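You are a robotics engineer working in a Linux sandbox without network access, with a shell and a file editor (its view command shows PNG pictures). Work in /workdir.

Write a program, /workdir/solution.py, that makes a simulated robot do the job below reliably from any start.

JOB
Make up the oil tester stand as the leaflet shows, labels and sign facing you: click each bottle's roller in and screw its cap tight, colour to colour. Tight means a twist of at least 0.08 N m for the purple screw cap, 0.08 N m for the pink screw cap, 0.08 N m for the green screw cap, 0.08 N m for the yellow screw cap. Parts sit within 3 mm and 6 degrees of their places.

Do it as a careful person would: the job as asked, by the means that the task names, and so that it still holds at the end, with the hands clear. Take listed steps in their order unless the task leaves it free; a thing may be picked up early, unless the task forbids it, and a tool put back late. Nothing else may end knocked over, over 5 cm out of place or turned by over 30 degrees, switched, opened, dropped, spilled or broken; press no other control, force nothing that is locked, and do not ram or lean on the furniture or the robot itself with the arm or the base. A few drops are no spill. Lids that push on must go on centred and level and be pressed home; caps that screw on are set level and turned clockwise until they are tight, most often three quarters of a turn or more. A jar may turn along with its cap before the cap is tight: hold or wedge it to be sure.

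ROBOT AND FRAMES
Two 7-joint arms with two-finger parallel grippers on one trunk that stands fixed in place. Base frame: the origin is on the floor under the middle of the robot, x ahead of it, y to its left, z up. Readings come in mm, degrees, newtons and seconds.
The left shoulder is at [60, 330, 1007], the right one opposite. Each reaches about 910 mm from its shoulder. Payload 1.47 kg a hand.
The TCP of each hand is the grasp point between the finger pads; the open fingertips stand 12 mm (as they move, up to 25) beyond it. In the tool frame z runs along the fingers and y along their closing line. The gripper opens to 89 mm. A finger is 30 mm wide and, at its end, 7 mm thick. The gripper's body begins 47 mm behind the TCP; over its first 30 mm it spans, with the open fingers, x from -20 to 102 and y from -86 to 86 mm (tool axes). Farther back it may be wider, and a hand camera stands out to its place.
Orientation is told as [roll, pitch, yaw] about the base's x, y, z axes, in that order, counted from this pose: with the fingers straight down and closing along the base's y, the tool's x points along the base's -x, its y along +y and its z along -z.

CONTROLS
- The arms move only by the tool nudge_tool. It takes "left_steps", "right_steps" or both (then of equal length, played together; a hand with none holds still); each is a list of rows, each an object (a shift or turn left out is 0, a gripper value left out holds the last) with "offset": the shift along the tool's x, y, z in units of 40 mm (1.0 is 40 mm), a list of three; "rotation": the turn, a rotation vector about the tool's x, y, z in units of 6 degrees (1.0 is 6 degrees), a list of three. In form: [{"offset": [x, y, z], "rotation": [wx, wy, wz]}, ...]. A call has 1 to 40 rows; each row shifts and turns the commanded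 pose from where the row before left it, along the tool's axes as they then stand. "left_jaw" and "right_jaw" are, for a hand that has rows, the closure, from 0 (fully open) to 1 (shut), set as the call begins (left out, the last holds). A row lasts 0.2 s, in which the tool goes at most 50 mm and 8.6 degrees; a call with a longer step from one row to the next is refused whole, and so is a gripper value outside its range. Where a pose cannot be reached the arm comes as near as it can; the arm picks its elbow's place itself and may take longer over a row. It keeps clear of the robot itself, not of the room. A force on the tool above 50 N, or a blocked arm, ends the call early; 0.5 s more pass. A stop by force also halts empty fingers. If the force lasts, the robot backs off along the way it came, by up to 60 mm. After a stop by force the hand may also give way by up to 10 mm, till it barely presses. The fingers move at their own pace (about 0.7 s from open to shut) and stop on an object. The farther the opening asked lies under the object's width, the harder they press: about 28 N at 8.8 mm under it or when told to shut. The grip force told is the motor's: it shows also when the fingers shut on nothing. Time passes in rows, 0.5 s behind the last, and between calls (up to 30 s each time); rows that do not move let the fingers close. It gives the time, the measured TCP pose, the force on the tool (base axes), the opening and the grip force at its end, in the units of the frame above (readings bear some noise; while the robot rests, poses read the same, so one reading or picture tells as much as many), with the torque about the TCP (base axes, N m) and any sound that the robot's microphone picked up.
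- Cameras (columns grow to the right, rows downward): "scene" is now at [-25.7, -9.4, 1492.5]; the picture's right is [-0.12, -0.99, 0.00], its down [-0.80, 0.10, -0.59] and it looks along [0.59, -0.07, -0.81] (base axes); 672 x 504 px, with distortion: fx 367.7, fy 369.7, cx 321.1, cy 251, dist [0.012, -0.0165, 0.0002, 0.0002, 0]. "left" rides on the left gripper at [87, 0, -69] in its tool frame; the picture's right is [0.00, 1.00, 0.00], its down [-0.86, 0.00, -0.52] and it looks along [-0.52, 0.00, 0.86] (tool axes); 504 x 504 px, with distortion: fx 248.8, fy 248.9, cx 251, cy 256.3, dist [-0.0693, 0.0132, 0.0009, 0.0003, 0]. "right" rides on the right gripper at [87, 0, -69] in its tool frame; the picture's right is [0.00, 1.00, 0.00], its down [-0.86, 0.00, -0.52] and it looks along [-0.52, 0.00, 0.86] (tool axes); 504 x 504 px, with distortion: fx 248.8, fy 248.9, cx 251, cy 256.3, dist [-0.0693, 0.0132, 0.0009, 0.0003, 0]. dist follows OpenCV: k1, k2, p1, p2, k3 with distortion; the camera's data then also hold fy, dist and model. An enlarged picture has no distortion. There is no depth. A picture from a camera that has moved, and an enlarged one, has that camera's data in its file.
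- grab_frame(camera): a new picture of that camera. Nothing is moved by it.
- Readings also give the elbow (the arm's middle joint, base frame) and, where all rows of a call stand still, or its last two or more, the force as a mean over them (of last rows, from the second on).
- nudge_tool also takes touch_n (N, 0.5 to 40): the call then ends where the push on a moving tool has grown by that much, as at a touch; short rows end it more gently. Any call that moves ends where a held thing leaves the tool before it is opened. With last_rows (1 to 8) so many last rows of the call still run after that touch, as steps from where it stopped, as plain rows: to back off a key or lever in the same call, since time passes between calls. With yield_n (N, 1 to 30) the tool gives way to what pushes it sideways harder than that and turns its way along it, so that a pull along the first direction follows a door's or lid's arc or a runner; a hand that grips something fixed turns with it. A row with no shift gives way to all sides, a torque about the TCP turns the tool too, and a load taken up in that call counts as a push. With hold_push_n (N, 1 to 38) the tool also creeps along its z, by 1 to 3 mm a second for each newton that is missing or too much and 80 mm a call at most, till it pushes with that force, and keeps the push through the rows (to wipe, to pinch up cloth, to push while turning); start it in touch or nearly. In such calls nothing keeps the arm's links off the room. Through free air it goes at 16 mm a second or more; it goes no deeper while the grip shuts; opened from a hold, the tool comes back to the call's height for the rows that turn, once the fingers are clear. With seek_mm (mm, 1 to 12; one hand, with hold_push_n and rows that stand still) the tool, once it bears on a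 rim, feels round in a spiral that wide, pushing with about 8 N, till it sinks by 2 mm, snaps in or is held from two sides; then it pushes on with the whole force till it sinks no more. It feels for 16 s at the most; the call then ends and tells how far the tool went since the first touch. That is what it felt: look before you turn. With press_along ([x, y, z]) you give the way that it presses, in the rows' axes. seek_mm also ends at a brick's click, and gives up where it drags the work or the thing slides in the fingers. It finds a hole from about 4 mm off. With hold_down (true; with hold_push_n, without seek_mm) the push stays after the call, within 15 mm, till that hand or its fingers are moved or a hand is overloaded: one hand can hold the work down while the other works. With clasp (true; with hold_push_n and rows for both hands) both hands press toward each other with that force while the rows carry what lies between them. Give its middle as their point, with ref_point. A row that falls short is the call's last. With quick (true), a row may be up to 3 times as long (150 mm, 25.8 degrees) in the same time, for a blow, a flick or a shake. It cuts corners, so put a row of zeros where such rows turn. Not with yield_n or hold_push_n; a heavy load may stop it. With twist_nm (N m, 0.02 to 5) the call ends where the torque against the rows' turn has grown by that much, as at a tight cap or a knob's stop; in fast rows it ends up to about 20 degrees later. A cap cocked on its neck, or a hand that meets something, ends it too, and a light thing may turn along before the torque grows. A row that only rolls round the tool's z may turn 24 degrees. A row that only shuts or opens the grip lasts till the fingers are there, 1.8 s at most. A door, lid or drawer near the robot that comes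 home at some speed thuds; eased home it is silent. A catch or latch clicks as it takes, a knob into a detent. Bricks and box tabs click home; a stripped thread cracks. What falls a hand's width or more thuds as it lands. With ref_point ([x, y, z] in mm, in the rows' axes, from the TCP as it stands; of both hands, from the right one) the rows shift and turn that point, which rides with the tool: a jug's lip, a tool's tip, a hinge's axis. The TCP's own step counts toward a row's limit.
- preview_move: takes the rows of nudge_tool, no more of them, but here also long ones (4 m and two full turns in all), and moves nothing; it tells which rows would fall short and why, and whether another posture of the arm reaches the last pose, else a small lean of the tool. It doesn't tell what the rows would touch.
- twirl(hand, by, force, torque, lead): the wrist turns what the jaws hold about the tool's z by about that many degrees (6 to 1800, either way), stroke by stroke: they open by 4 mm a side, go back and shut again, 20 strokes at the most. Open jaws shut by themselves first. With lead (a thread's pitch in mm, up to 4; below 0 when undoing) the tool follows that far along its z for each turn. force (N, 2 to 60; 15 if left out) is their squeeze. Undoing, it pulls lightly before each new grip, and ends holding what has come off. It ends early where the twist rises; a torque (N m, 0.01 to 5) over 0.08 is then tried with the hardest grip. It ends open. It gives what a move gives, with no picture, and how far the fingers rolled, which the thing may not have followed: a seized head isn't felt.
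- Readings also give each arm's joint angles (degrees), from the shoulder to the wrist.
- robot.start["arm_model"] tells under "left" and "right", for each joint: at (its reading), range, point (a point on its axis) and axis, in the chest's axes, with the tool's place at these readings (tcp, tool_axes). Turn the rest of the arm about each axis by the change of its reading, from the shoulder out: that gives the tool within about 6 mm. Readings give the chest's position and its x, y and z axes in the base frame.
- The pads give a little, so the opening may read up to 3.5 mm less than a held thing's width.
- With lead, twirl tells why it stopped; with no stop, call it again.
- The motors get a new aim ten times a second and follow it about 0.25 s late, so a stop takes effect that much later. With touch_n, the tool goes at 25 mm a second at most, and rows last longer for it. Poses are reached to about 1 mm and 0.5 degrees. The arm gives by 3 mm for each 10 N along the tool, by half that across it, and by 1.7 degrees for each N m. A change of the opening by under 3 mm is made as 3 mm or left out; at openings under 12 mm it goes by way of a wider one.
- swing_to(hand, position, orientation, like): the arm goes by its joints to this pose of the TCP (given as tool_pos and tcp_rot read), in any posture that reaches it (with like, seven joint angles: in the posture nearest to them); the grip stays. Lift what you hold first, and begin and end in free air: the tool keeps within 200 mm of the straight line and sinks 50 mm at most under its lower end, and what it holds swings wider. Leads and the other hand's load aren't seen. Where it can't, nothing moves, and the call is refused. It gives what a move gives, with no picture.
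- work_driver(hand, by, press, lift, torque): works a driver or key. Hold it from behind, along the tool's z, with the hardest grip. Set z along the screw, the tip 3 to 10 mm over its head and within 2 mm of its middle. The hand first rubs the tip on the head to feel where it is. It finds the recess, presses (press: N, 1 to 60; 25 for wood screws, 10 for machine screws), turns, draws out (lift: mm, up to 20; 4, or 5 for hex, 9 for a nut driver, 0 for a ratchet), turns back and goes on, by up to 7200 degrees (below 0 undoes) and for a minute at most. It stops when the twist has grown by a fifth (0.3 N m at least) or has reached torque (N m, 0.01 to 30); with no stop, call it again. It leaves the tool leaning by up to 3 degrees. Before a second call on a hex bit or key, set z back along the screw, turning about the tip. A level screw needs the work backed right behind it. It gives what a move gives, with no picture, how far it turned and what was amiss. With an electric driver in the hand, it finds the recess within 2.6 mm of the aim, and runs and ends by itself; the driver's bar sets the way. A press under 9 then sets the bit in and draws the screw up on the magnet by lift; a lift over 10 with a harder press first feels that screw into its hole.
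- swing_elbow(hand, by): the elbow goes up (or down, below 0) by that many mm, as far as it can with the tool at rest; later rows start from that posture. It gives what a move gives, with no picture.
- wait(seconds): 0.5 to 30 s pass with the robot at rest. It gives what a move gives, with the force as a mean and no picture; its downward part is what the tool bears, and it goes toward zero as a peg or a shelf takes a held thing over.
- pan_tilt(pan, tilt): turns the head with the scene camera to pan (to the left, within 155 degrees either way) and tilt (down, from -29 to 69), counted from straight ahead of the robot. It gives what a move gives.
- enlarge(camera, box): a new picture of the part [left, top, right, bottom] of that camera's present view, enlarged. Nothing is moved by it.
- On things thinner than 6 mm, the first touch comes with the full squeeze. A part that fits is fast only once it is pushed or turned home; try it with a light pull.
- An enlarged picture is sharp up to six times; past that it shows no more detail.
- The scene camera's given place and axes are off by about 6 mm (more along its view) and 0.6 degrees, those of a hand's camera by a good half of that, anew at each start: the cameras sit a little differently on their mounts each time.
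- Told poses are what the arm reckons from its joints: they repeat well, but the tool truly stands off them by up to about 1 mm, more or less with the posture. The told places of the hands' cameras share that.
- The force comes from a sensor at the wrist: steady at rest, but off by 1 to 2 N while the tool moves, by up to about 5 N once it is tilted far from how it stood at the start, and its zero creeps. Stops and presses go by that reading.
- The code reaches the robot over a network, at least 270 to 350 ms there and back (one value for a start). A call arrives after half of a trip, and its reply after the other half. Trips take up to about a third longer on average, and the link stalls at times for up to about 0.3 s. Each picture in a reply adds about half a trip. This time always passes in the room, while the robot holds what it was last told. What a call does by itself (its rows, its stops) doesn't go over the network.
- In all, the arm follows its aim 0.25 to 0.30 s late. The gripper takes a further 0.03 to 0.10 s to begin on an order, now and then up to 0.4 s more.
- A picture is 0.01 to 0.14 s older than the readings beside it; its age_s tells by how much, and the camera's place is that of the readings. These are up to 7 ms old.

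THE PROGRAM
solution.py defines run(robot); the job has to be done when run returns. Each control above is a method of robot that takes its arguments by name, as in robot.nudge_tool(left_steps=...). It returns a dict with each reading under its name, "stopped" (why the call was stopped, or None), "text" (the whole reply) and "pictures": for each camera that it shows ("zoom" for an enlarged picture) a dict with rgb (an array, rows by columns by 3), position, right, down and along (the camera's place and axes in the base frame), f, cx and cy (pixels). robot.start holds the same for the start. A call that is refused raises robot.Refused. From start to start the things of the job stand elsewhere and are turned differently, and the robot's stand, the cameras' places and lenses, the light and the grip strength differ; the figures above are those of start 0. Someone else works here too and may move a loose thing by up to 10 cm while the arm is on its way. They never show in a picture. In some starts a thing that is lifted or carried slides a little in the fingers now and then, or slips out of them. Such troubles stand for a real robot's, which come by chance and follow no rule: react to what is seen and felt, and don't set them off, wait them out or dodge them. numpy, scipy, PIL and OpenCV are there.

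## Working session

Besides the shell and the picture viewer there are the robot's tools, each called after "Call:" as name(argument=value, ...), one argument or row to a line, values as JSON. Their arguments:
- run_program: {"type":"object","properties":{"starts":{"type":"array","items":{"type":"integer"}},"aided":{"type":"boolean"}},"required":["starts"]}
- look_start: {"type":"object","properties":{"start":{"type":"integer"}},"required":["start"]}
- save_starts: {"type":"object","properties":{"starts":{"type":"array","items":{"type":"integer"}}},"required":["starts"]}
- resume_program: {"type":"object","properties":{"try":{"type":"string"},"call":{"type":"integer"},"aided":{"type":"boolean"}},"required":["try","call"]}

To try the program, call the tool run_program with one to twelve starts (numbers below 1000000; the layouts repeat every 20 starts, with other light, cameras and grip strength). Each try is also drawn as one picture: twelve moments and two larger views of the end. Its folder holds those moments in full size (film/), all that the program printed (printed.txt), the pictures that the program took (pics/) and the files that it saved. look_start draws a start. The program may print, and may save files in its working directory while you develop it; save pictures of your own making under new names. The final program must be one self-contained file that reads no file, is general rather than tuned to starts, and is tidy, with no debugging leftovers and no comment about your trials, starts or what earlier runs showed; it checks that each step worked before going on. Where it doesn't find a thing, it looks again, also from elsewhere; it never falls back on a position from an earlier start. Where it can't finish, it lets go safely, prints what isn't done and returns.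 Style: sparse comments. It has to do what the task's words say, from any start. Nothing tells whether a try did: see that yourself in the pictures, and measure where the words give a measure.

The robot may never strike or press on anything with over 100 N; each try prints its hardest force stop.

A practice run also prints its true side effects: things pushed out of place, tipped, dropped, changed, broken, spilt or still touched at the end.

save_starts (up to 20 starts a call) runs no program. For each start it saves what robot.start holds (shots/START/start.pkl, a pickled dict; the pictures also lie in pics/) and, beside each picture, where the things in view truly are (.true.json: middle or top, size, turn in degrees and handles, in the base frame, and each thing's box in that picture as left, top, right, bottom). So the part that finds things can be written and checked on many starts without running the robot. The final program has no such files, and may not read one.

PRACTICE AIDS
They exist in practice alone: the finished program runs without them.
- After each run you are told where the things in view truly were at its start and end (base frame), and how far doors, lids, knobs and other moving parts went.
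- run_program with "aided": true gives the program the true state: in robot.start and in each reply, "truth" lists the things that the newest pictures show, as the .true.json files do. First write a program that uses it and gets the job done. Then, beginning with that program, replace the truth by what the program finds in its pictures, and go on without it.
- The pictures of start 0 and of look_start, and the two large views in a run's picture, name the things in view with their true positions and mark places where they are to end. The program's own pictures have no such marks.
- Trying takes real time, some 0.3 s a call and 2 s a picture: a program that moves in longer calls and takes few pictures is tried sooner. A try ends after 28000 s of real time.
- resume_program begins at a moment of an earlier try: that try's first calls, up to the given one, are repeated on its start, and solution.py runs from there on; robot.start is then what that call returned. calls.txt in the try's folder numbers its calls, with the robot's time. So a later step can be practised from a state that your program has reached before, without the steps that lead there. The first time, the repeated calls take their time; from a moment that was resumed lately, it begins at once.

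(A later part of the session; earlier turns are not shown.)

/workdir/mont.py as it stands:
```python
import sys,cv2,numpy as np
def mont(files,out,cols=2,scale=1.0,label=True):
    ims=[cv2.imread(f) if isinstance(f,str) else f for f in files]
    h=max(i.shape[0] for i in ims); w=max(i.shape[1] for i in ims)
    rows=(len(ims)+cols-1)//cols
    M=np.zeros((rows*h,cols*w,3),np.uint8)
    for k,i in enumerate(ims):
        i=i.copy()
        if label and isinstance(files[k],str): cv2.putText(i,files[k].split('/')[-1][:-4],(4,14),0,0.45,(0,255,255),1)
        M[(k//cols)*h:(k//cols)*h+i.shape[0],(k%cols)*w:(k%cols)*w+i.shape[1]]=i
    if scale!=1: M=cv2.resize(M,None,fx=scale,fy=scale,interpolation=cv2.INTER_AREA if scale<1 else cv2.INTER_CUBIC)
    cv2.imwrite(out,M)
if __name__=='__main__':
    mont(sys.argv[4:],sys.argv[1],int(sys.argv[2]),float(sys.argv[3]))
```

```bash
cd /workdir; d=$(ls -d runs/* | tail -1); grep -v '^right_\|^chest\|^head\|elbow\|^left_' $d/printed.txt | cut -c1-330; python3 mont.py pics/a.png 4 0.8 $d/pics/*zoom.png
```

```text
left [2.9, -5.9, -2.9, 122.7, 0.0, 48.1, -0.1] [560.3, 330.2, 999.9] [0.3, 15.1, 179.9] None 7.6
right [-7.7, -5.9, 7.5, 122.6, 1.1, 48.3, -0.8] [559.8, -329.7, 999.6] [0.0, 14.9, -179.9] None 11.9
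mv t13.4 P[600.5 249.6 949.8] e[ 0.5 -0.4 -0.2] ea[ 0.2 -0.1  0.1] F[ 1.1 -0.2 -0.4] T[0.03 0.09 0.  ] w88.9/0.2  
 rest t15.0 P[600.4 249.8 949.7] e[ 0.4 -0.2 -0.3] ea[ 0.1 -0.1  0. ] F[ 0.8 -0.3 -0.3] T[0.04 0.08 0.02] w88.9/0.0  
mv t16.6 P[690.2 219.4 900.3] e[ 0.2 -0.6  0.3] ea[-0.1 -0.2  0.2] F[ 0.5 -1.  -0.4] T[0.11 0.02 0.05] w88.9/0.1  
 rest t18.1 P[690.1 219.9 900. ] e[ 0.1 -0.1  0. ] ea[-0.1 -0.1  0.2] F[ 0.6 -0.6 -0.6] T[0.07 0.03 0.04] w88.9/0.1  
mv t19.3 P[689.7 219.8 870.4] e[-0.3 -0.2  0.4] ea[-0.1  0.   0.2] F[ 0.8 -0.6 -0.4] T[0.07 0.05 0.04] w88.9/0.1  
 rest t20.8 P[689.4 219.9 870. ] e[-0.6 -0.1  0. ] ea[-0.1 -0.1  0.2] F[ 0.9 -0.8 -0.5] T[0.09 0.07 0.04] w88.9/0.1  
mv t21.9 P[695.  220.2 870.1] e[0.  0.2 0.1] ea[-0.1 -0.1  0.2] F[ 0.5 -0.6 -0.5] T[0.08 0.02 0.04] w88.9/0.0  
 rest t23.5 P[694.9 220.3 869.9] e[-0.1  0.3 -0.1] ea[-0.1 -0.1  0.2] F[ 0.6 -0.6 -0.6] T[0.07 0.03 0.04] w88.9/0.1  
mv t24.7 P[694.9 220.6 870. ] e[-0.1 -0.4  0. ] ea[-0.1 -0.1  0.2] F[ 0.6 -0.8 -0.5] T[0.1  0.03 0.05] w88.9/0.0  
 rest t26.2 P[695.2 221.2 869.8] e[ 0.2  0.2 -0.2] ea[-0.1 -0.1  0.2] F[ 0.7 -0.7 -0.5] T[0.08 0.05 0.04] w88.9/0.0  
 t27.9 P[725.4 220.9 861.3] e[-0.5  -0.07  0.01] ea[-0.1  0.   0.2] F[ 0.7 -0.6 -0.5] T[0.07 0.04 0.03] w42.4/0.0  
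at t29.8 P[725.4 220.9 811.2] e[-0.5  -0.07 -0.09] ea[-0.1  0.   0.2] F[ 0.5 -0.8 -0.6] T[0.1  0.01 0.05] w42.1/0.0  
grip t32.2 P[725.4 220.8 811.4] e[-0.5  -0.17  0.11] ea[-0.1  0.   0.2] F[ 0.5 -1.  -0.4] T[0.09 0.04 0.04] w26.0/28.2  
lift t34.4 P[725.4 220.9 856.2] e[-0.5  -0.07 -0.09] ea[-0.1 -0.1  0.2] F[ 0.8 -0.3 -1.3] T[0.04 0.05 0.01] w26.0/27.8  
   TRUTH {'name': 'luck blend bottle', 'centre': [732.0, 220.0, 832.0], 'yaw': -99.0, 'tilt': 0, 'foot_top_z': [794.0, 870.0]}
hover t37.0 P[712.6 125.5 849.6] e[-0.62  0.5   0.31] ea[ 0.   0.  -0.1] F[ 1.  -0.1 -1. ] T[0.03 0.1  0.01] w26.0/27.5  
   TRUTH {'name': 'luck blend bottle', 'centre': [719.0, 125.0, 825.0], 'yaw': -90.0, 'tilt': 0, 'foot_top_z': [787.0, 863.0]}
down t41.4 P[712.9 124.8 821.4] e[-0.32 -0.2  15.11] ea[-0.1  0.  -0.1] F[ 1.2 -0.7 -0.1] T[0.08 0.09 0.04] w26.0/27.3 stopped in row 12 (left hand): the force on the tool changed by as much as was asked; the commanded pose now lies on the row's line, as far along as the tool got {'stopped in row 12 (left hand)': "the force on t
t: 41.4
left joints allow a turn about the tool's z of: [240.0, -190.0]
stopped in row 12 (left hand): the force on the tool changed by as much as was asked; the commanded pose now lies on the row's line, as far along as the tool got
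   TRUTH {'name': 'luck blend bottle', 'centre': [720.0, 125.0, 797.0], 'yaw': -90.0, 'tilt': 0, 'foot_top_z': [759.0, 835.0]}
open t43.7 P[712.9 124.8 821.4] e[0. 0. 0.] ea[0. 0. 0.] F[ 1.  -0.6 -0.3] T[0.08 0.11 0.04] w40.0/0.1  
   TRUTH {'name': 'luck blend bottle', 'centre': [720.0, 125.0, 797.0], 'yaw': -90.0, 'tilt': 0, 'foot_top_z': [759.0, 835.0]}
up t45.8 P[712.5 124.8 890.8] e[-0.4  0.  -0.6] ea[0. 0. 0.] F[ 0.9 -0.5 -0.4] T[0.05 0.08 0.03] w40.0/0.1  
   TRUTH {'name': 'luck blend bottle', 'centre': [720.0, 125.0, 797.0], 'yaw': -90.0, 'tilt': 0, 'foot_top_z': [759.0, 835.0]}
roller t49.7 P[601.6 225.2 796.4] e[-1.02  0.2  -0.47] ea[0.1 0.1 0.1] F[-0.1 -0.3 -0.1] T[ 0.04 -0.01  0.  ] w23.9/0.1  
touch t52.2 P[602.6 224.9 789.1] e[-0.02 -0.1   6.23] ea[0.1 0.1 0.1] F[0.1 0.2 0. ] T[-0.03  0.01 -0.01] w23.9/0.0 stopped in row 8 (left hand): the force on the tool changed by as much as was asked; the commanded pose now lies on the row's line, as far along as the tool got {'stopped in row 8 (left hand)': "the force on the to
 t53.6 P[602.3 224.7 790.1] e[-0.3 -0.2 -0.5] ea[ 0.   0.1 -0. ] F[ 0.2 -0.2 -0.2] T[0.03 0.02 0.  ] w23.9/0.0  
grip t55.3 P[602.4 224.7 790.1] e[-0.2 -0.2 -0.5] ea[ 0.   0.1 -0. ] F[ 0.1 -0.2 -0.3] T[0.02 0.01 0.  ] w14.8/27.9  
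lift t57.6 P[602.3 225.  810.4] e[-0.3  0.1 -0.2] ea[ 0.   0.1 -0. ] F[ 0.2 -0.2 -0.1] T[0.02 0.03 0.  ] w14.8/27.6  
   TRUTH {'name': 'purple roller', 'centre': [602.0, 225.0, 785.0], 'yaw': 0.0, 'tilt': 0, 'foot_top_z': [773.0, 796.0]}
hover t60.7 P[719.7 124.2 879.8] e[-0.32 -0.8  -0.2 ] ea[ 0.   0.1 -0. ] F[ 0.1 -0.2 -0.1] T[0.01 0.02 0.  ] w14.8/27.8  
   TRUTH {'name': 'purple roller', 'centre': [719.0, 125.0, 854.0], 'yaw': 0.0, 'tilt': 0, 'foot_top_z': [843.0, 865.0]}
press t65.5 P[720.2 124.1 863.8] e[ 0.18 -0.9  11.8 ] ea[ 0.   0.1 -0. ] F[ 0.2 -0.1  0.4] T[0.01 0.05 0.  ] w14.8/27.8 stopped in row 11 (left hand): the force on the tool changed by as much as was asked; the commanded pose now lies on the row's line, as far along as the tool got {'stopped in row 11 (left hand)': "the force on 
   TRUTH {'name': 'purple roller', 'centre': [720.0, 124.0, 838.0], 'yaw': 0.0, 'tilt': 0, 'foot_top_z': [827.0, 850.0]}
press t68.3 P[720.2 124.  863.8] e[ 0.  -0.1  6. ] ea[ 0.  -0.1  0.1] F[ 0.2 -0.2  0.1] T[0.05 0.02 0.01] w14.8/28.1 stopped in row 6 (left hand): the force on the tool changed by as much as was asked; the commanded pose now lies on the row's line, as far along as the tool got {'stopped in row 6 (left hand)': "the force on the t
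   TRUTH {'name': 'purple roller', 'centre': [720.0, 124.0, 838.0], 'yaw': 0.0, 'tilt': 0, 'foot_top_z': [827.0, 850.0]}
press t71.1 P[720.1 124.3 863.8] e[-0.1  0.3  6. ] ea[ 0.1  0.3 -0.1] F[ 0.4 -0.3  0.5] T[0.03 0.06 0.01] w14.8/27.9 stopped in row 6 (left hand): the force on the tool changed by as much as was asked; the commanded pose now lies on the row's line, as far along as the tool got {'stopped in row 6 (left hand)': "the force on the t
   TRUTH {'name': 'purple roller', 'centre': [720.0, 124.0, 838.0], 'yaw': 0.0, 'tilt': 0, 'foot_top_z': [827.0, 850.0]}
press t73.8 P[720.2 124.1 863.8] e[ 0.1 -0.2  6. ] ea[-0.1 -0.3  0. ] F[ 0.2 -0.2  0.2] T[0.03 0.03 0.01] w14.8/27.9 stopped in row 6 (left hand): the force on the tool changed by as much as was asked; the commanded pose now lies on the row's line, as far along as the tool got {'stopped in row 6 (left hand)': "the force on the t
   TRUTH {'name': 'purple roller', 'centre': [719.0, 124.0, 838.0], 'yaw': 0.0, 'tilt': 0, 'foot_top_z': [827.0, 850.0]}
press t76.3 P[720.1 124.1 863.8] e[-0.1  0.   6. ] ea[0. 0. 0.] F[ 0.2 -0.1  0.8] T[0.03 0.01 0.01] w14.8/28.0 stopped in row 5 (left hand): the force on the tool changed by as much as was asked; the commanded pose now lies on the row's line, as far along as the tool got {'stopped in row 5 (left hand)': "the force on the tool ch
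   TRUTH {'name': 'purple roller', 'centre': [719.0, 124.0, 838.0], 'yaw': 0.0, 'tilt': 0, 'foot_top_z': [827.0, 850.0]}
press t78.9 P[720.  124.1 863.8] e[-0.1  0.   6. ] ea[0. 0. 0.] F[ 0.5 -0.2  0.4] T[0.03 0.03 0.  ] w14.8/28.0 stopped in row 6 (left hand): the force on the tool changed by as much as was asked; the commanded pose now lies on the row's line, as far along as the tool got {'stopped in row 6 (left hand)': "the force on the tool ch
   TRUTH {'name': 'purple roller', 'centre': [719.0, 124.0, 838.0], 'yaw': 0.0, 'tilt': 0, 'foot_top_z': [827.0, 850.0]}
open t81.3 P[720.1 124.1 863.9] e[0.1 0.  0.1] ea[0. 0. 0.] F[ 0.5 -0.2 -0.2] T[0.03 0.07 0.  ] w27.6/0.1  
up t83.2 P[719.8 124.4 902.8] e[-0.2  0.3 -1. ] ea[0. 0. 0.] F[ 0.4 -0.1 -0.1] T[0.   0.05 0.  ] w27.6/0.1  
   TRUTH {'name': 'purple roller', 'centre': [719.0, 124.0, 838.0], 'yaw': 0.0, 'tilt': 0, 'foot_top_z': [827.0, 850.0]}
   TRUTH {'name': 'luck blend bottle', 'centre': [720.0, 125.0, 797.0], 'yaw': -90.0, 'tilt': 0, 'foot_top_z': [759.0, 835.0]}
```

View /workdir/pics/a.png

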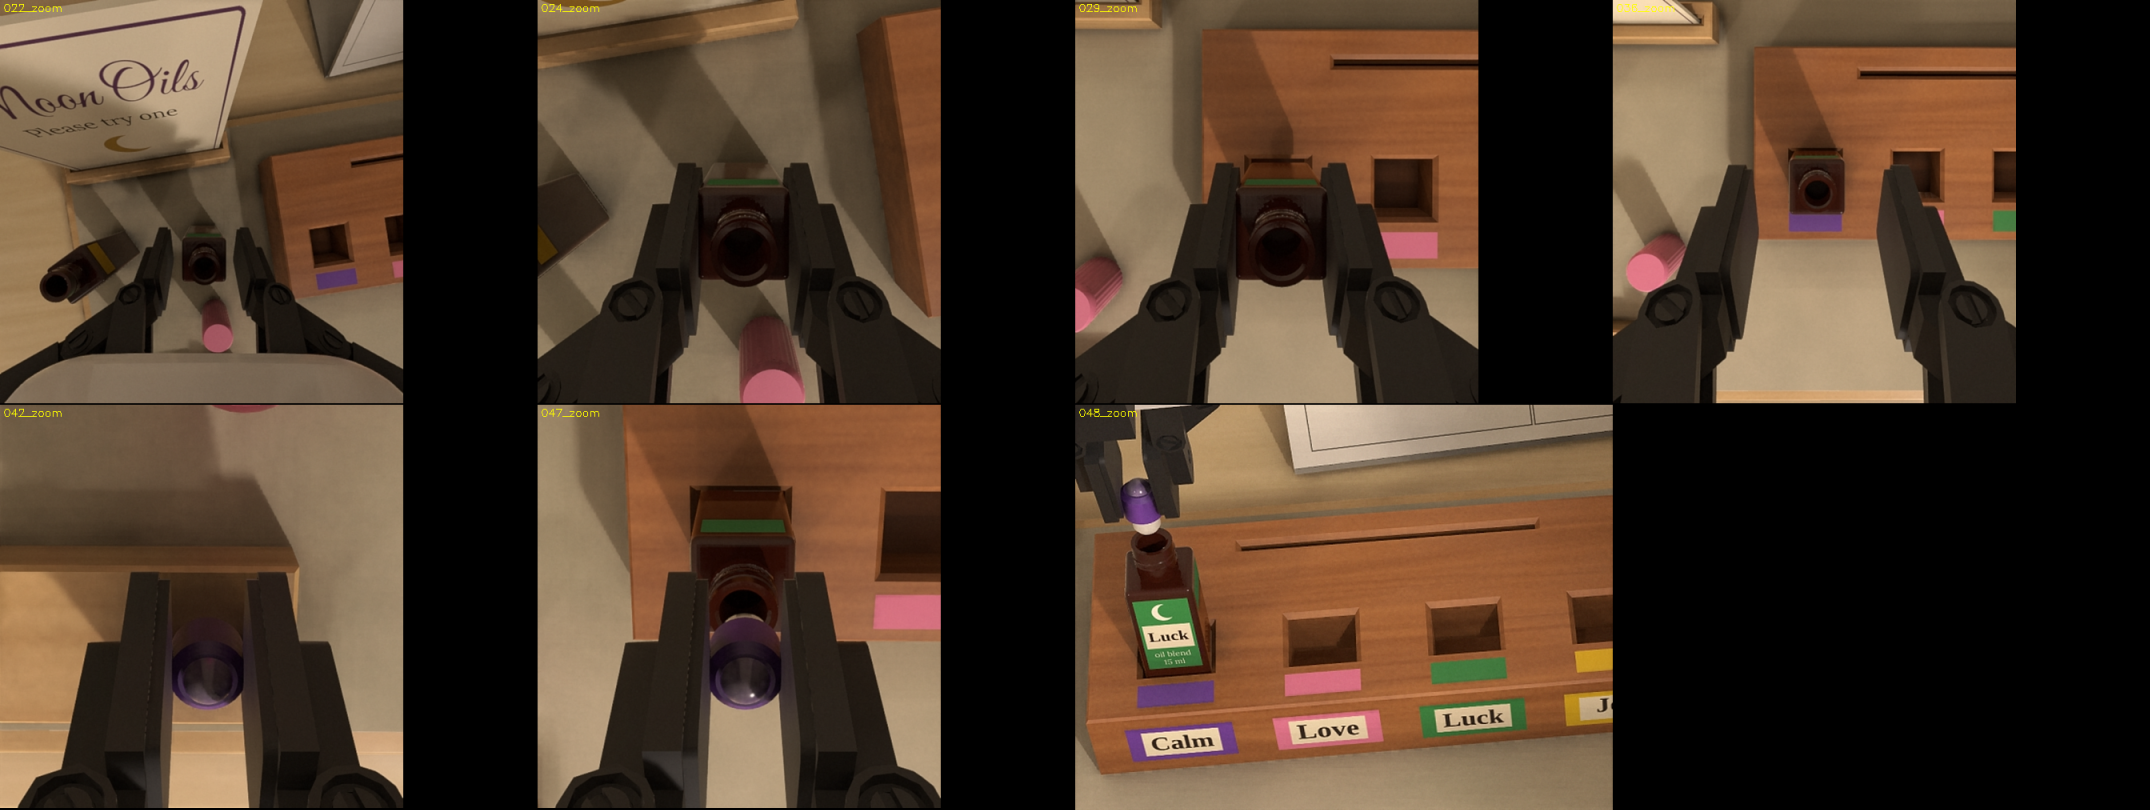

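```bash
cd /workdir && cat dev/base.py && cat dev/e5.py && cat dev/e6.py
```

```text
import time, pickle
import numpy as np, cv2
from scipy.spatial.transform import Rotation as Rot
np.set_printoptions(precision=2,suppress=True,linewidth=200)
R0=np.diag([-1.,1,-1])
def rpy2R(r): return Rot.from_euler('xyz',r,degrees=True).as_matrix()@R0
def R2rpy(R): return Rot.from_matrix(R@R0).as_euler('xyz',degrees=True)
def rz(a): return Rot.from_euler('z',a,degrees=True).as_matrix()
def ry(a): return Rot.from_euler('y',a,degrees=True).as_matrix()
def rx(a): return Rot.from_euler('x',a,degrees=True).as_matrix()
def rows_between(p0,Ra,p1,Rb,step=45.,turn=8.,n=None):
    w=Rot.from_matrix(Ra.T@Rb).as_rotvec(degrees=True)
    d=np.asarray(p1,float)-p0
    if n is None: n=max(1,int(np.ceil(np.linalg.norm(d)/step)),int(np.ceil(np.linalg.norm(w)/turn)))
    rows=[];R=Ra.copy();dR=Rot.from_rotvec(w/n,degrees=True).as_matrix()
    for i in range(n):
        rows.append({'offset':(R.T@d/n/40).tolist(),'rotation':(w/n/6).tolist()});R=R@dR
    return rows
class Bot:
    def __init__(s,robot):
        s.r=robot;s.last=dict(robot.start);s.log=[]
    def upd(s,r):
        s.last.update(r);return r
    def pose(s,h): return np.array(s.last[h+'_tool_pos'],float),rpy2R(s.last[h+'_tcp_rot'])
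    def go(s,h,way,jaw=None,step=45.,turn=8.,rest=0,verbose=True,**kw):
        p,R=s.pose(h);rows=[]
        for q,Q in way:
            q=p if q is None else np.array(q,float);Q=R if Q is None else Q
            rows+=rows_between(p,R,q,Q,step,turn);p,R=q,Q
        rows+=[{'offset':[0,0,0]}]*rest
        while rows:
            a={h+'_steps':rows[:40]};rows=rows[40:]
            if jaw is not None:a[h+'_jaw']=jaw
            t=time.time();r=s.upd(s.r.nudge_tool(**a,**kw))
        p1,R1=s.pose(h)
        if verbose: print(h,'t',r['t'],'to',p,'err',p1-p,'rot err',Rot.from_matrix(R1@R.T).as_rotvec(degrees=True),'F',r[h+'_force'],'T',r[h+'_torque'],'w',r[h+'_gripper_width'],r[h+'_grip_force'],'q',r[h+'_joint angles'],'stop',r['stopped'],'pics',list(r.get('pictures',{})),'real %.1f'%(time.time()-t),flush=True)
        return r
    def jaw(s,h,j,n=1,**kw):
        r=s.upd(s.r.nudge_tool(**{h+'_steps':[{'offset':[0,0,0]}]*n,h+'_jaw':j},**kw))
        print(h,'jaw',j,'t',r['t'],'w',r[h+'_gripper_width'],r[h+'_grip_force'],'F',r[h+'_force'],r['stopped'],flush=True);return r
    def zoom(s,cam,box,name=None):
        t=time.time();r=s.r.enlarge(camera=cam,box=[int(b) for b in box]);p=r['pictures']['zoom']
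        if name: s.save(name,p,cam)
        return p
    def save(s,name,p,cam=None):
        d=dict(p);d['state']={k:v for k,v in s.last.items() if k not in('pictures','arm_model')};d['cam']=cam
        pickle.dump(d,open(name+'.pkl','wb'))
def lean(yaw=0,tilt=0,side=0): return rz(yaw)@rx(side)@ry(-tilt)@rpy2R([0,0,180])
def project(p,X):
    d=np.asarray(X,float)-p['position'];x=d@p['right']/(d@p['along']);y=d@p['down']/(d@p['along'])
    if 'dist' in p:
        k1,k2,p1,p2,k3=p['dist'];r=x*x+y*y;g=1+k1*r+k2*r*r+k3*r**3
        x,y=x*g+2*p1*x*y+p2*(r+2*x*x),y*g+p1*(r+2*y*y)+2*p2*x*y
    return np.stack([p['cx']+p['f']*x,p['cy']+p.get('fy',p['f'])*y],-1)
def handcam(b,h):
    p,R=b.pose(h);c=dict(b.r.start['pictures'][h]);c['position']=p+R@[87,0,-69.7];c['right']=R@[0,1,0];c['down']=R@[-.8556,0,-.5177];c['along']=R@[-.5177,0,.8556];return c
def zoom_at(b,h,X,half_mm,name):
    c=handcam(b,h);u,v=project(c,X);s=half_mm*c['f']/((np.array(X)-c['position'])@c['along']);s=min(max(s,42),250)
    u=np.clip(u,s,504-s);v=np.clip(v,s,504-s)
    return b.zoom(h,[u-s,v-s,u+s,v+s],name)
SIDE={'left':1,'right':-1}
def home(b):
    for h in ('left','right'):
        p,R=b.pose(h)
        b.go(h,[([430,300*SIDE[h],1060],None)],verbose=False)
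    for h in ('left','right'):
        r=b.upd(b.r.swing_to(hand=h,position=[560,330*SIDE[h],1000],orientation=R2rpy(lean(0,15)).tolist(),like=[0,0,0,115,0,45,0]))
        print(h,r[h+'_joint angles'],r[h+'_tool_pos'],r[h+'_tcp_rot'],r['stopped'],r['t'])
def unlean(R):
    a=Rot.from_matrix(R@rpy2R([0,0,180]).T).as_euler('ZXY',degrees=True);return np.array([a[0],-a[2],a[1]])
def glide(b,h,way,jaw=None,step=40.,turn=7.,rest=0,verbose=True,check=True,**kw):
    p,R=b.pose(h);a=unlean(R);pts=[]
    for q,c in way:
        q=p if q is None else np.array(q,float);c=a if c is None else np.array(list(c)+[0]*(3-len(c)),float)
        n=max(1,int(np.ceil(np.linalg.norm(q-p)/step)),int(np.ceil(np.linalg.norm(c-a)/turn)))
        pts+=[(p+(q-p)*k/n,lean(*(a+(c-a)*k/n))) for k in range(1,n+1)];p,a=q,c
    r=b.go(h,pts,jaw=jaw,step=50,turn=8.5,rest=rest,verbose=verbose,**kw)
    if check and np.linalg.norm(b.pose(h)[0]-p)>5: raise RuntimeError(('not arrived',h,p,b.pose(h)[0],r['stopped']))
    return r
class A:
    def __init__(s,b,h):
        s.b,s.h=b,h;s.p=np.array([560,330*SIDE[h],1000.]);s.a=np.array([0,15,0.])
    def rd(s,k): return np.array(s.b.last[s.h+'_'+k])
    def sync(s):
        s.p,R=s.b.pose(s.h);s.a=unlean(R)
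    def mv(s,way,jaw=None,step=40.,turn=7.,rest=0,tag='',**kw):
        p,a=s.p,s.a;rows=[]
        for q,c in way:
            q=p if q is None else np.array(q,float);c=a if c is None else np.array(list(c)+[0]*(3-len(c)),float)
            n=max(1,int(np.ceil(np.linalg.norm(q-p)/step)),int(np.ceil(np.linalg.norm(c-a)/turn)))
            for k in range(n): rows+=rows_between(p+(q-p)*k/n,lean(*(a+(c-a)*k/n)),p+(q-p)*(k+1)/n,lean(*(a+(c-a)*(k+1)/n)),n=1)
            p,a=q,c
        return s.send(rows+[{}]*rest,p,a,jaw,tag,**kw)
    def send(s,rows,p,a,jaw=None,tag='',**kw):
        if jaw is not None: kw[s.h+'_jaw']=float(np.clip(1-jaw/88.9,0,1))
        r=s.b.upd(s.b.r.nudge_tool(**{s.h+'_steps':rows},**kw));s.p,s.a=p,a
        P,R=s.b.pose(s.h)
        known=('t','stopped','text','truth','pictures','chest position','chest axes','head pan, tilt')
        extra={k:v for k,v in r.items() if k not in known and not k.startswith(('left_','right_')) and 'allow' not in k}
        print(f"{tag} t{r['t']} P{P} e{P-p} ea{(unlean(R)-a).round(1)} F{s.rd('force')} T{s.rd('torque')} w{s.rd('gripper_width')}/{s.rd('grip_force')}",r['stopped'] or '',extra or '',flush=True)
        if r['stopped']: s.sync()
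        return r
    def tru(s,name):
        r=s.b.r.grab_frame(camera='scene')
        for t in r.get('truth',[]):
            if name in t['name']: print('   TRUTH',{k:v for k,v in t.items() if k!='size'})
def tipz(w): return np.sqrt(55**2-(w/2-9)**2)-29.9
def run(robot):
    b=Bot(robot);home(b);L=A(b,'left')
    for P,a in [([600,250,950],(0,31)),([690,220,900],(-9,31)),([690,220,870],None),([695,220,870],None),([695,221,870],None)]:
        L.mv([(P,a)],tag='mv');L.mv([],rest=3,tag=' rest')
    z=lean(-9,31)[:,2];g=np.array([732,220,749+52.]);tcp=g-12*z
    L.mv([(tcp+[0,0,50],(-9,31))],jaw=42);L.mv([(tcp,None)],step=20,rest=2,tag='at')
    b.zoom('left',[0,0,504,504]);L.mv([],jaw=0,rest=3,tag='grip');b.zoom('left',[126,180,378,432])
    L.mv([(tcp+[0,0,45],None)],step=15,tag='lift');L.tru('luck')
    z=lean(0,31)[:,2];t2=np.array([719.4,125,779+52.])-12*z
    L.mv([([690,200,tcp[2]+45],(0,31)),(t2+[0,0,8],None)],rest=2,tag='hover');L.tru('luck');b.zoom('left',[126,180,378,432])
    r=L.mv([(t2+[0,0,-35],None)],step=3,touch_n=5,tag='down');print(r['text']);L.tru('luck')
    L.mv([],jaw=40,rest=3,tag='open');L.tru('luck')
    L.mv([(L.p+[0,0,70],None)],tag='up');L.tru('luck');b.zoom('left',[126,180,378,432])
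    # roller
    R=lean(0,15);g=np.array([602,225,770.]);tcp=g-R@[-6,0,20]
    L.mv([([640,200,900],(0,15)),(tcp+[0,0,40],None),(tcp+[0,0,6],None)],jaw=24,rest=2,tag='roller')
    L.mv([(tcp+[0,0,-8],None)],step=1.5,touch_n=3,tag='touch');zt=L.p[2]
    L.mv([(L.p+[0,0,1.5],None)],rest=1);L.mv([],jaw=0,rest=3,tag='grip');b.zoom('left',[176,220,328,372]);zg=L.p[2]
    L.mv([(L.p+[0,0,20],None)],step=5,tag='lift');L.tru('purple roller')
    t2=np.array([719.4,125,770.])-R@[-6,0,20]
    L.mv([([tcp[0],tcp[1],880],None),([t2[0],t2[1],880],None)],rest=2,tag='hover');b.zoom('left',[176,220,328,372]);b.zoom('scene',[220,150,300,210]);L.tru('purple roller')
    for f in(3,5,5,5,5,5):
        r=L.mv([(L.p+[0,0,-28 if f==3 else -6],None)],step=1 if f>3 else 2,touch_n=f,tag='press');L.tru('purple roller')
        if 'click' in r['text']:print(r['text']);break
    L.mv([],jaw=28,rest=3,tag='open');L.mv([(L.p+[0,0,40],None)],tag='up');L.tru('purple roller');L.tru('luck')
```

```bash
cd /workdir && cat dev/vis0.py && ls dev runs && cat mont.py show.py
```

```text
import sys,glob,pickle
sys.path.insert(0,'/workdir/dev')
from base import *
from scipy.optimize import least_squares
class V:
    def __init__(s,f):
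        d=pickle.load(open(f,'rb')) if isinstance(f,str) else f
        s.d=d;s.rgb=d['rgb'];s.img=cv2.GaussianBlur(d['rgb'].astype(np.float32),(0,0),0.8)
        C=np.c_[d['right'],d['down'],d['along']];U,_,W=np.linalg.svd(C);s.C=U@W;s.p=np.array(d['position'],float)
        s.f,s.c=d['f'],np.array([d['cx'],d['cy']]);s.st=d['state'];s.h=d['cam']
        if s.h in('left','right'):
            s.tp=np.array(s.st[s.h+'_tool_pos']);s.tR=rpy2R(s.st[s.h+'_tcp_rot']);s.w=s.st[s.h+'_gripper_width']
    def cam(s,D): return s.p+s.C@D[:3], s.C@Rot.from_rotvec(D[3:6],degrees=True).as_matrix()
    def proj(s,X,D):
        p,C=s.cam(D);q=(X-p)@C;return s.c+s.f*(1+(D[6] if len(D)>6 else 0))*q[...,:2]/q[...,2:]
    def back(s,uv,z,D):
        p,C=s.cam(D);d=np.c_[(np.atleast_2d(uv)-s.c)/s.f,np.ones(len(np.atleast_2d(uv)))]@C.T;return p+d*((z-p[2])/d[:,2:])
def search(img,uv,n,r,sign=0,prior=1.0):
    t=np.arange(-r-1,r+1.01,0.5);T=np.c_[-n[:,1],n[:,0]];P=0
    for k in(-2,0,2):
        g=(uv+k*T)[:,None]+t[None,:,None]*n[:,None]
        P=P+cv2.remap(img,g[...,0].astype(np.float32),g[...,1].astype(np.float32),cv2.INTER_LINEAR,borderMode=cv2.BORDER_REPLICATE)/3
    G=P[:,2:]-P[:,:-2];t=t[1:-1]
    if sign==0: G=np.linalg.norm(G,axis=2)
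    else: G=sign*(G if G.ndim==2 else G.mean(2))
    k=np.clip(np.argmax(G*np.exp(-0.5*prior*(t/r)**2),1),1,len(t)-2);i=np.arange(len(k))
    k=np.clip(k+(G[i,k+1]>G[i,k])*1-(G[i,k-1]>G[i,k])*1,1,len(t)-2)
    a,b_,c=G[i,k-1],G[i,k],G[i,k+1];den=a-2*b_+c
    off=t[k]+0.5*np.clip(0.5*(a-c)/np.where(den<-1e-6,den,-1e9),-1,1)
    H,W=img.shape[:2];ok=(uv>3).all(1)&(uv[:,0]<W-4)&(uv[:,1]<H-4)&(b_>=a)&(b_>=c)
    return uv+off[:,None]*n,np.where(ok,b_,0)
def seg(a,b,n):
    a,b=np.array(a,float),np.array(b,float);t=np.linspace(0,1,n)[:,None];return a+(b-a)*t,np.tile((b-a)/np.linalg.norm(b-a),(n,1))
def rect(cx,cy,z,hx,hy,nx,ny,m=1.5):
    S=[seg([cx-hx+m,cy-hy,z],[cx+hx-m,cy-hy,z],nx),seg([cx+hx,cy-hy+m,z],[cx+hx,cy+hy-m,z],ny),seg([cx+hx-m,cy+hy,z],[cx-hx+m,cy+hy,z],nx),seg([cx-hx,cy+hy-m,z],[cx-hx,cy-hy+m,z],ny)]
    return np.vstack([s[0] for s in S]),np.vstack([s[1] for s in S])
def circ(cx,cy,z,r,n):
    a=np.arange(n)*2*np.pi/n;return np.c_[cx+r*np.cos(a),cy+r*np.sin(a),np.full(n,z)],np.c_[-np.sin(a),np.cos(a),0*a]
def cat(S): return np.vstack([s[0] for s in S]),np.vstack([s[1] for s in S])
def normals(v,X,T,D):
    uv=v.proj(X,D);t=v.proj(X+0.1*T,D)-uv;t/=np.linalg.norm(t,axis=1,keepdims=True)+1e-12;return uv,np.c_[-t[:,1],t[:,0]]
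dev:
base.py
c1.py
c2.py
c3.py
c4.py
c5.py
c6.py
cal.pkl
e1.py
e2.py
e3.py
e4.py
e5.py
e6.py
fing.pkl
kin.py
vis0.py

runs:
002_start1
003_start0
004_start0
005_start0
006_start3
007_start0
007_start4
008_start0
008_start1
008_start2
008_start3
008_start4
008_start5
009_start0
import sys,cv2,numpy as np
def mont(files,out,cols=2,scale=1.0,label=True):
    ims=[cv2.imread(f) if isinstance(f,str) else f for f in files]
    h=max(i.shape[0] for i in ims); w=max(i.shape[1] for i in ims)
    rows=(len(ims)+cols-1)//cols
    M=np.zeros((rows*h,cols*w,3),np.uint8)
    for k,i in enumerate(ims):
        i=i.copy()
        if label and isinstance(files[k],str): cv2.putText(i,files[k].split('/')[-1][:-4],(4,14),0,0.45,(0,255,255),1)
        M[(k//cols)*h:(k//cols)*h+i.shape[0],(k%cols)*w:(k%cols)*w+i.shape[1]]=i
    if scale!=1: M=cv2.resize(M,None,fx=scale,fy=scale,interpolation=cv2.INTER_AREA if scale<1 else cv2.INTER_CUBIC)
    cv2.imwrite(out,M)
if __name__=='__main__':
    mont(sys.argv[4:],sys.argv[1],int(sys.argv[2]),float(sys.argv[3]))
import sys,pickle,cv2,glob,os
from mont import mont
d=sys.argv[1]
if d=='-': d=sorted(glob.glob('runs/*'))[-1]
ims=[]
for n in sys.argv[5:]:
    for f in sorted(glob.glob(f'{d}/{n}.pkl')):
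        i=pickle.load(open(f,'rb'))['rgb'][:,:,::-1].copy();cv2.putText(i,os.path.basename(f)[:-4],(4,14),0,0.5,(0,255,255),1);ims.append(i)
mont(ims,sys.argv[2],int(sys.argv[3]),float(sys.argv[4]))
```

View /workdir/start0/pics/000_scene.png

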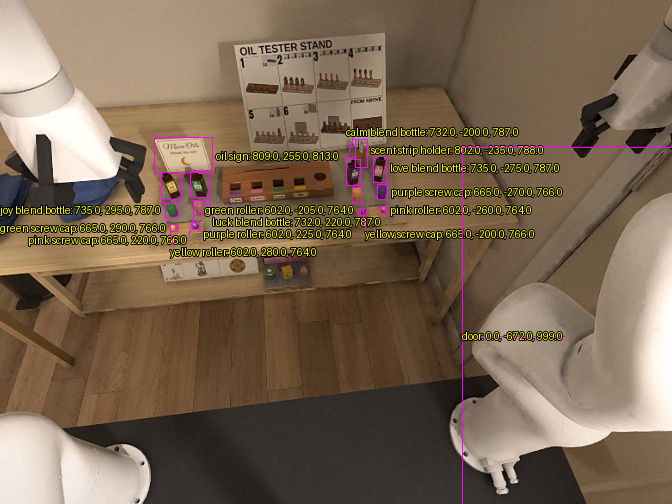

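```bash
cd /workdir && cat runs/009_start0/printed.txt | cut -c1-260 | tail -42; cat runs/009_start0/calls.txt | tail -30 | cut -c1-160; ls runs/009_start0; cat dev/kin.py
```

```text
right_tool_pos: [559.7, -329.8, 999.9]
right_tcp_rot: [0.0, 14.9, -180.0]
right_force: [-0.2, 0.0, -0.5]
right_torque: [0.0, -0.05, -0.01]
right_gripper_width: 88.9
right_grip_force: 0.0
right_joint angles: [-7.8, -5.9, 7.5, 122.6, 1.0, 48.3, -0.8]
right_elbow: [82.0, -326.1, 1304.0]
left joints allow a turn about the tool's z of: [240.0, -190.0]
chest position: [-0.0, 0.1, 1006.7]
chest axes: [[1.0, 0.0, 0.0], [0.0, 1.0, 0.0], [0.0, 0.0, 1.0]]
head pan, tilt: [-7.0, 53.7]
stopped in row 12 (left hand): the force on the tool changed by as much as was asked; the commanded pose now lies on the row's line, as far along as the tool got
   TRUTH {'name': 'luck blend bottle', 'centre': [720.0, 125.0, 797.0], 'yaw': -90.0, 'tilt': 0, 'foot_top_z': [759.0, 835.0]}
open t43.7 P[712.9 124.8 821.4] e[0. 0. 0.] ea[0. 0. 0.] F[ 1.  -0.6 -0.3] T[0.08 0.11 0.04] w40.0/0.1  
   TRUTH {'name': 'luck blend bottle', 'centre': [720.0, 125.0, 797.0], 'yaw': -90.0, 'tilt': 0, 'foot_top_z': [759.0, 835.0]}
up t45.8 P[712.5 124.8 890.8] e[-0.4  0.  -0.6] ea[0. 0. 0.] F[ 0.9 -0.5 -0.4] T[0.05 0.08 0.03] w40.0/0.1  
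   TRUTH {'name': 'luck blend bottle', 'centre': [720.0, 125.0, 797.0], 'yaw': -90.0, 'tilt': 0, 'foot_top_z': [759.0, 835.0]}
roller t49.7 P[601.6 225.2 796.4] e[-1.02  0.2  -0.47] ea[0.1 0.1 0.1] F[-0.1 -0.3 -0.1] T[ 0.04 -0.01  0.  ] w23.9/0.1  
touch t52.2 P[602.6 224.9 789.1] e[-0.02 -0.1   6.23] ea[0.1 0.1 0.1] F[0.1 0.2 0. ] T[-0.03  0.01 -0.01] w23.9/0.0 stopped in row 8 (left hand): the force on the tool changed by as much as was asked; the commanded pose now lies on the row's line, as far along
 t53.6 P[602.3 224.7 790.1] e[-0.3 -0.2 -0.5] ea[ 0.   0.1 -0. ] F[ 0.2 -0.2 -0.2] T[0.03 0.02 0.  ] w23.9/0.0  
grip t55.3 P[602.4 224.7 790.1] e[-0.2 -0.2 -0.5] ea[ 0.   0.1 -0. ] F[ 0.1 -0.2 -0.3] T[0.02 0.01 0.  ] w14.8/27.9  
lift t57.6 P[602.3 225.  810.4] e[-0.3  0.1 -0.2] ea[ 0.   0.1 -0. ] F[ 0.2 -0.2 -0.1] T[0.02 0.03 0.  ] w14.8/27.6  
   TRUTH {'name': 'purple roller', 'centre': [602.0, 225.0, 785.0], 'yaw': 0.0, 'tilt': 0, 'foot_top_z': [773.0, 796.0]}
hover t60.7 P[719.7 124.2 879.8] e[-0.32 -0.8  -0.2 ] ea[ 0.   0.1 -0. ] F[ 0.1 -0.2 -0.1] T[0.01 0.02 0.  ] w14.8/27.8  
   TRUTH {'name': 'purple roller', 'centre': [719.0, 125.0, 854.0], 'yaw': 0.0, 'tilt': 0, 'foot_top_z': [843.0, 865.0]}
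press t65.5 P[720.2 124.1 863.8] e[ 0.18 -0.9  11.8 ] ea[ 0.   0.1 -0. ] F[ 0.2 -0.1  0.4] T[0.01 0.05 0.  ] w14.8/27.8 stopped in row 11 (left hand): the force on the tool changed by as much as was asked; the commanded pose now lies on the row's line, as far 
   TRUTH {'name': 'purple roller', 'centre': [720.0, 124.0, 838.0], 'yaw': 0.0, 'tilt': 0, 'foot_top_z': [827.0, 850.0]}
press t68.3 P[720.2 124.  863.8] e[ 0.  -0.1  6. ] ea[ 0.  -0.1  0.1] F[ 0.2 -0.2  0.1] T[0.05 0.02 0.01] w14.8/28.1 stopped in row 6 (left hand): the force on the tool changed by as much as was asked; the commanded pose now lies on the row's line, as far alon
   TRUTH {'name': 'purple roller', 'centre': [720.0, 124.0, 838.0], 'yaw': 0.0, 'tilt': 0, 'foot_top_z': [827.0, 850.0]}
press t71.1 P[720.1 124.3 863.8] e[-0.1  0.3  6. ] ea[ 0.1  0.3 -0.1] F[ 0.4 -0.3  0.5] T[0.03 0.06 0.01] w14.8/27.9 stopped in row 6 (left hand): the force on the tool changed by as much as was asked; the commanded pose now lies on the row's line, as far alon
   TRUTH {'name': 'purple roller', 'centre': [720.0, 124.0, 838.0], 'yaw': 0.0, 'tilt': 0, 'foot_top_z': [827.0, 850.0]}
press t73.8 P[720.2 124.1 863.8] e[ 0.1 -0.2  6. ] ea[-0.1 -0.3  0. ] F[ 0.2 -0.2  0.2] T[0.03 0.03 0.01] w14.8/27.9 stopped in row 6 (left hand): the force on the tool changed by as much as was asked; the commanded pose now lies on the row's line, as far alon
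   TRUTH {'name': 'purple roller', 'centre': [719.0, 124.0, 838.0], 'yaw': 0.0, 'tilt': 0, 'foot_top_z': [827.0, 850.0]}
press t76.3 P[720.1 124.1 863.8] e[-0.1  0.   6. ] ea[0. 0. 0.] F[ 0.2 -0.1  0.8] T[0.03 0.01 0.01] w14.8/28.0 stopped in row 5 (left hand): the force on the tool changed by as much as was asked; the commanded pose now lies on the row's line, as far along as t
   TRUTH {'name': 'purple roller', 'centre': [719.0, 124.0, 838.0], 'yaw': 0.0, 'tilt': 0, 'foot_top_z': [827.0, 850.0]}
press t78.9 P[720.  124.1 863.8] e[-0.1  0.   6. ] ea[0. 0. 0.] F[ 0.5 -0.2  0.4] T[0.03 0.03 0.  ] w14.8/28.0 stopped in row 6 (left hand): the force on the tool changed by as much as was asked; the commanded pose now lies on the row's line, as far along as t
   TRUTH {'name': 'purple roller', 'centre': [719.0, 124.0, 838.0], 'yaw': 0.0, 'tilt': 0, 'foot_top_z': [827.0, 850.0]}
open t81.3 P[720.1 124.1 863.9] e[0.1 0.  0.1] ea[0. 0. 0.] F[ 0.5 -0.2 -0.2] T[0.03 0.07 0.  ] w27.6/0.1  
up t83.2 P[719.8 124.4 902.8] e[-0.2  0.3 -1. ] ea[0. 0. 0.] F[ 0.4 -0.1 -0.1] T[0.   0.05 0.  ] w27.6/0.1  
   TRUTH {'name': 'purple roller', 'centre': [719.0, 124.0, 838.0], 'yaw': 0.0, 'tilt': 0, 'foot_top_z': [827.0, 850.0]}
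   TRUTH {'name': 'luck blend bottle', 'centre': [720.0, 125.0, 797.0], 'yaw': -90.0, 'tilt': 0, 'foot_top_z': [759.0, 835.0]}
29 45.8 s nudge_tool
30 46.2 s grab_frame
31 46.7 s enlarge
32 49.7 s nudge_tool
33 52.2 s nudge_tool
34 53.6 s nudge_tool
35 55.3 s nudge_tool
36 55.7 s enlarge
37 57.6 s nudge_tool
38 58.0 s grab_frame
39 60.7 s nudge_tool
40 61.1 s enlarge
41 61.6 s enlarge
42 62.2 s grab_frame
43 65.5 s nudge_tool
44 65.9 s grab_frame
45 68.3 s nudge_tool
46 68.7 s grab_frame
47 71.1 s nudge_tool
48 71.5 s grab_frame
49 73.8 s nudge_tool
50 74.2 s grab_frame
51 76.3 s nudge_tool
52 76.7 s grab_frame
53 78.9 s nudge_tool
54 79.3 s grab_frame
55 81.3 s nudge_tool
56 83.2 s nudge_tool
57 83.6 s grab_frame
58 84.2 s grab_frame
calls.txt
film
film.png
pics
printed.txt
solution.py
import numpy as np
from scipy.spatial.transform import Rotation as Rot
R0=np.diag([-1.,1,-1])
def rpy2R(r): return Rot.from_euler('xyz',r,degrees=True).as_matrix()@R0
def R2rpy(R): return Rot.from_matrix(R@R0).as_euler('xyz',degrees=True)
```

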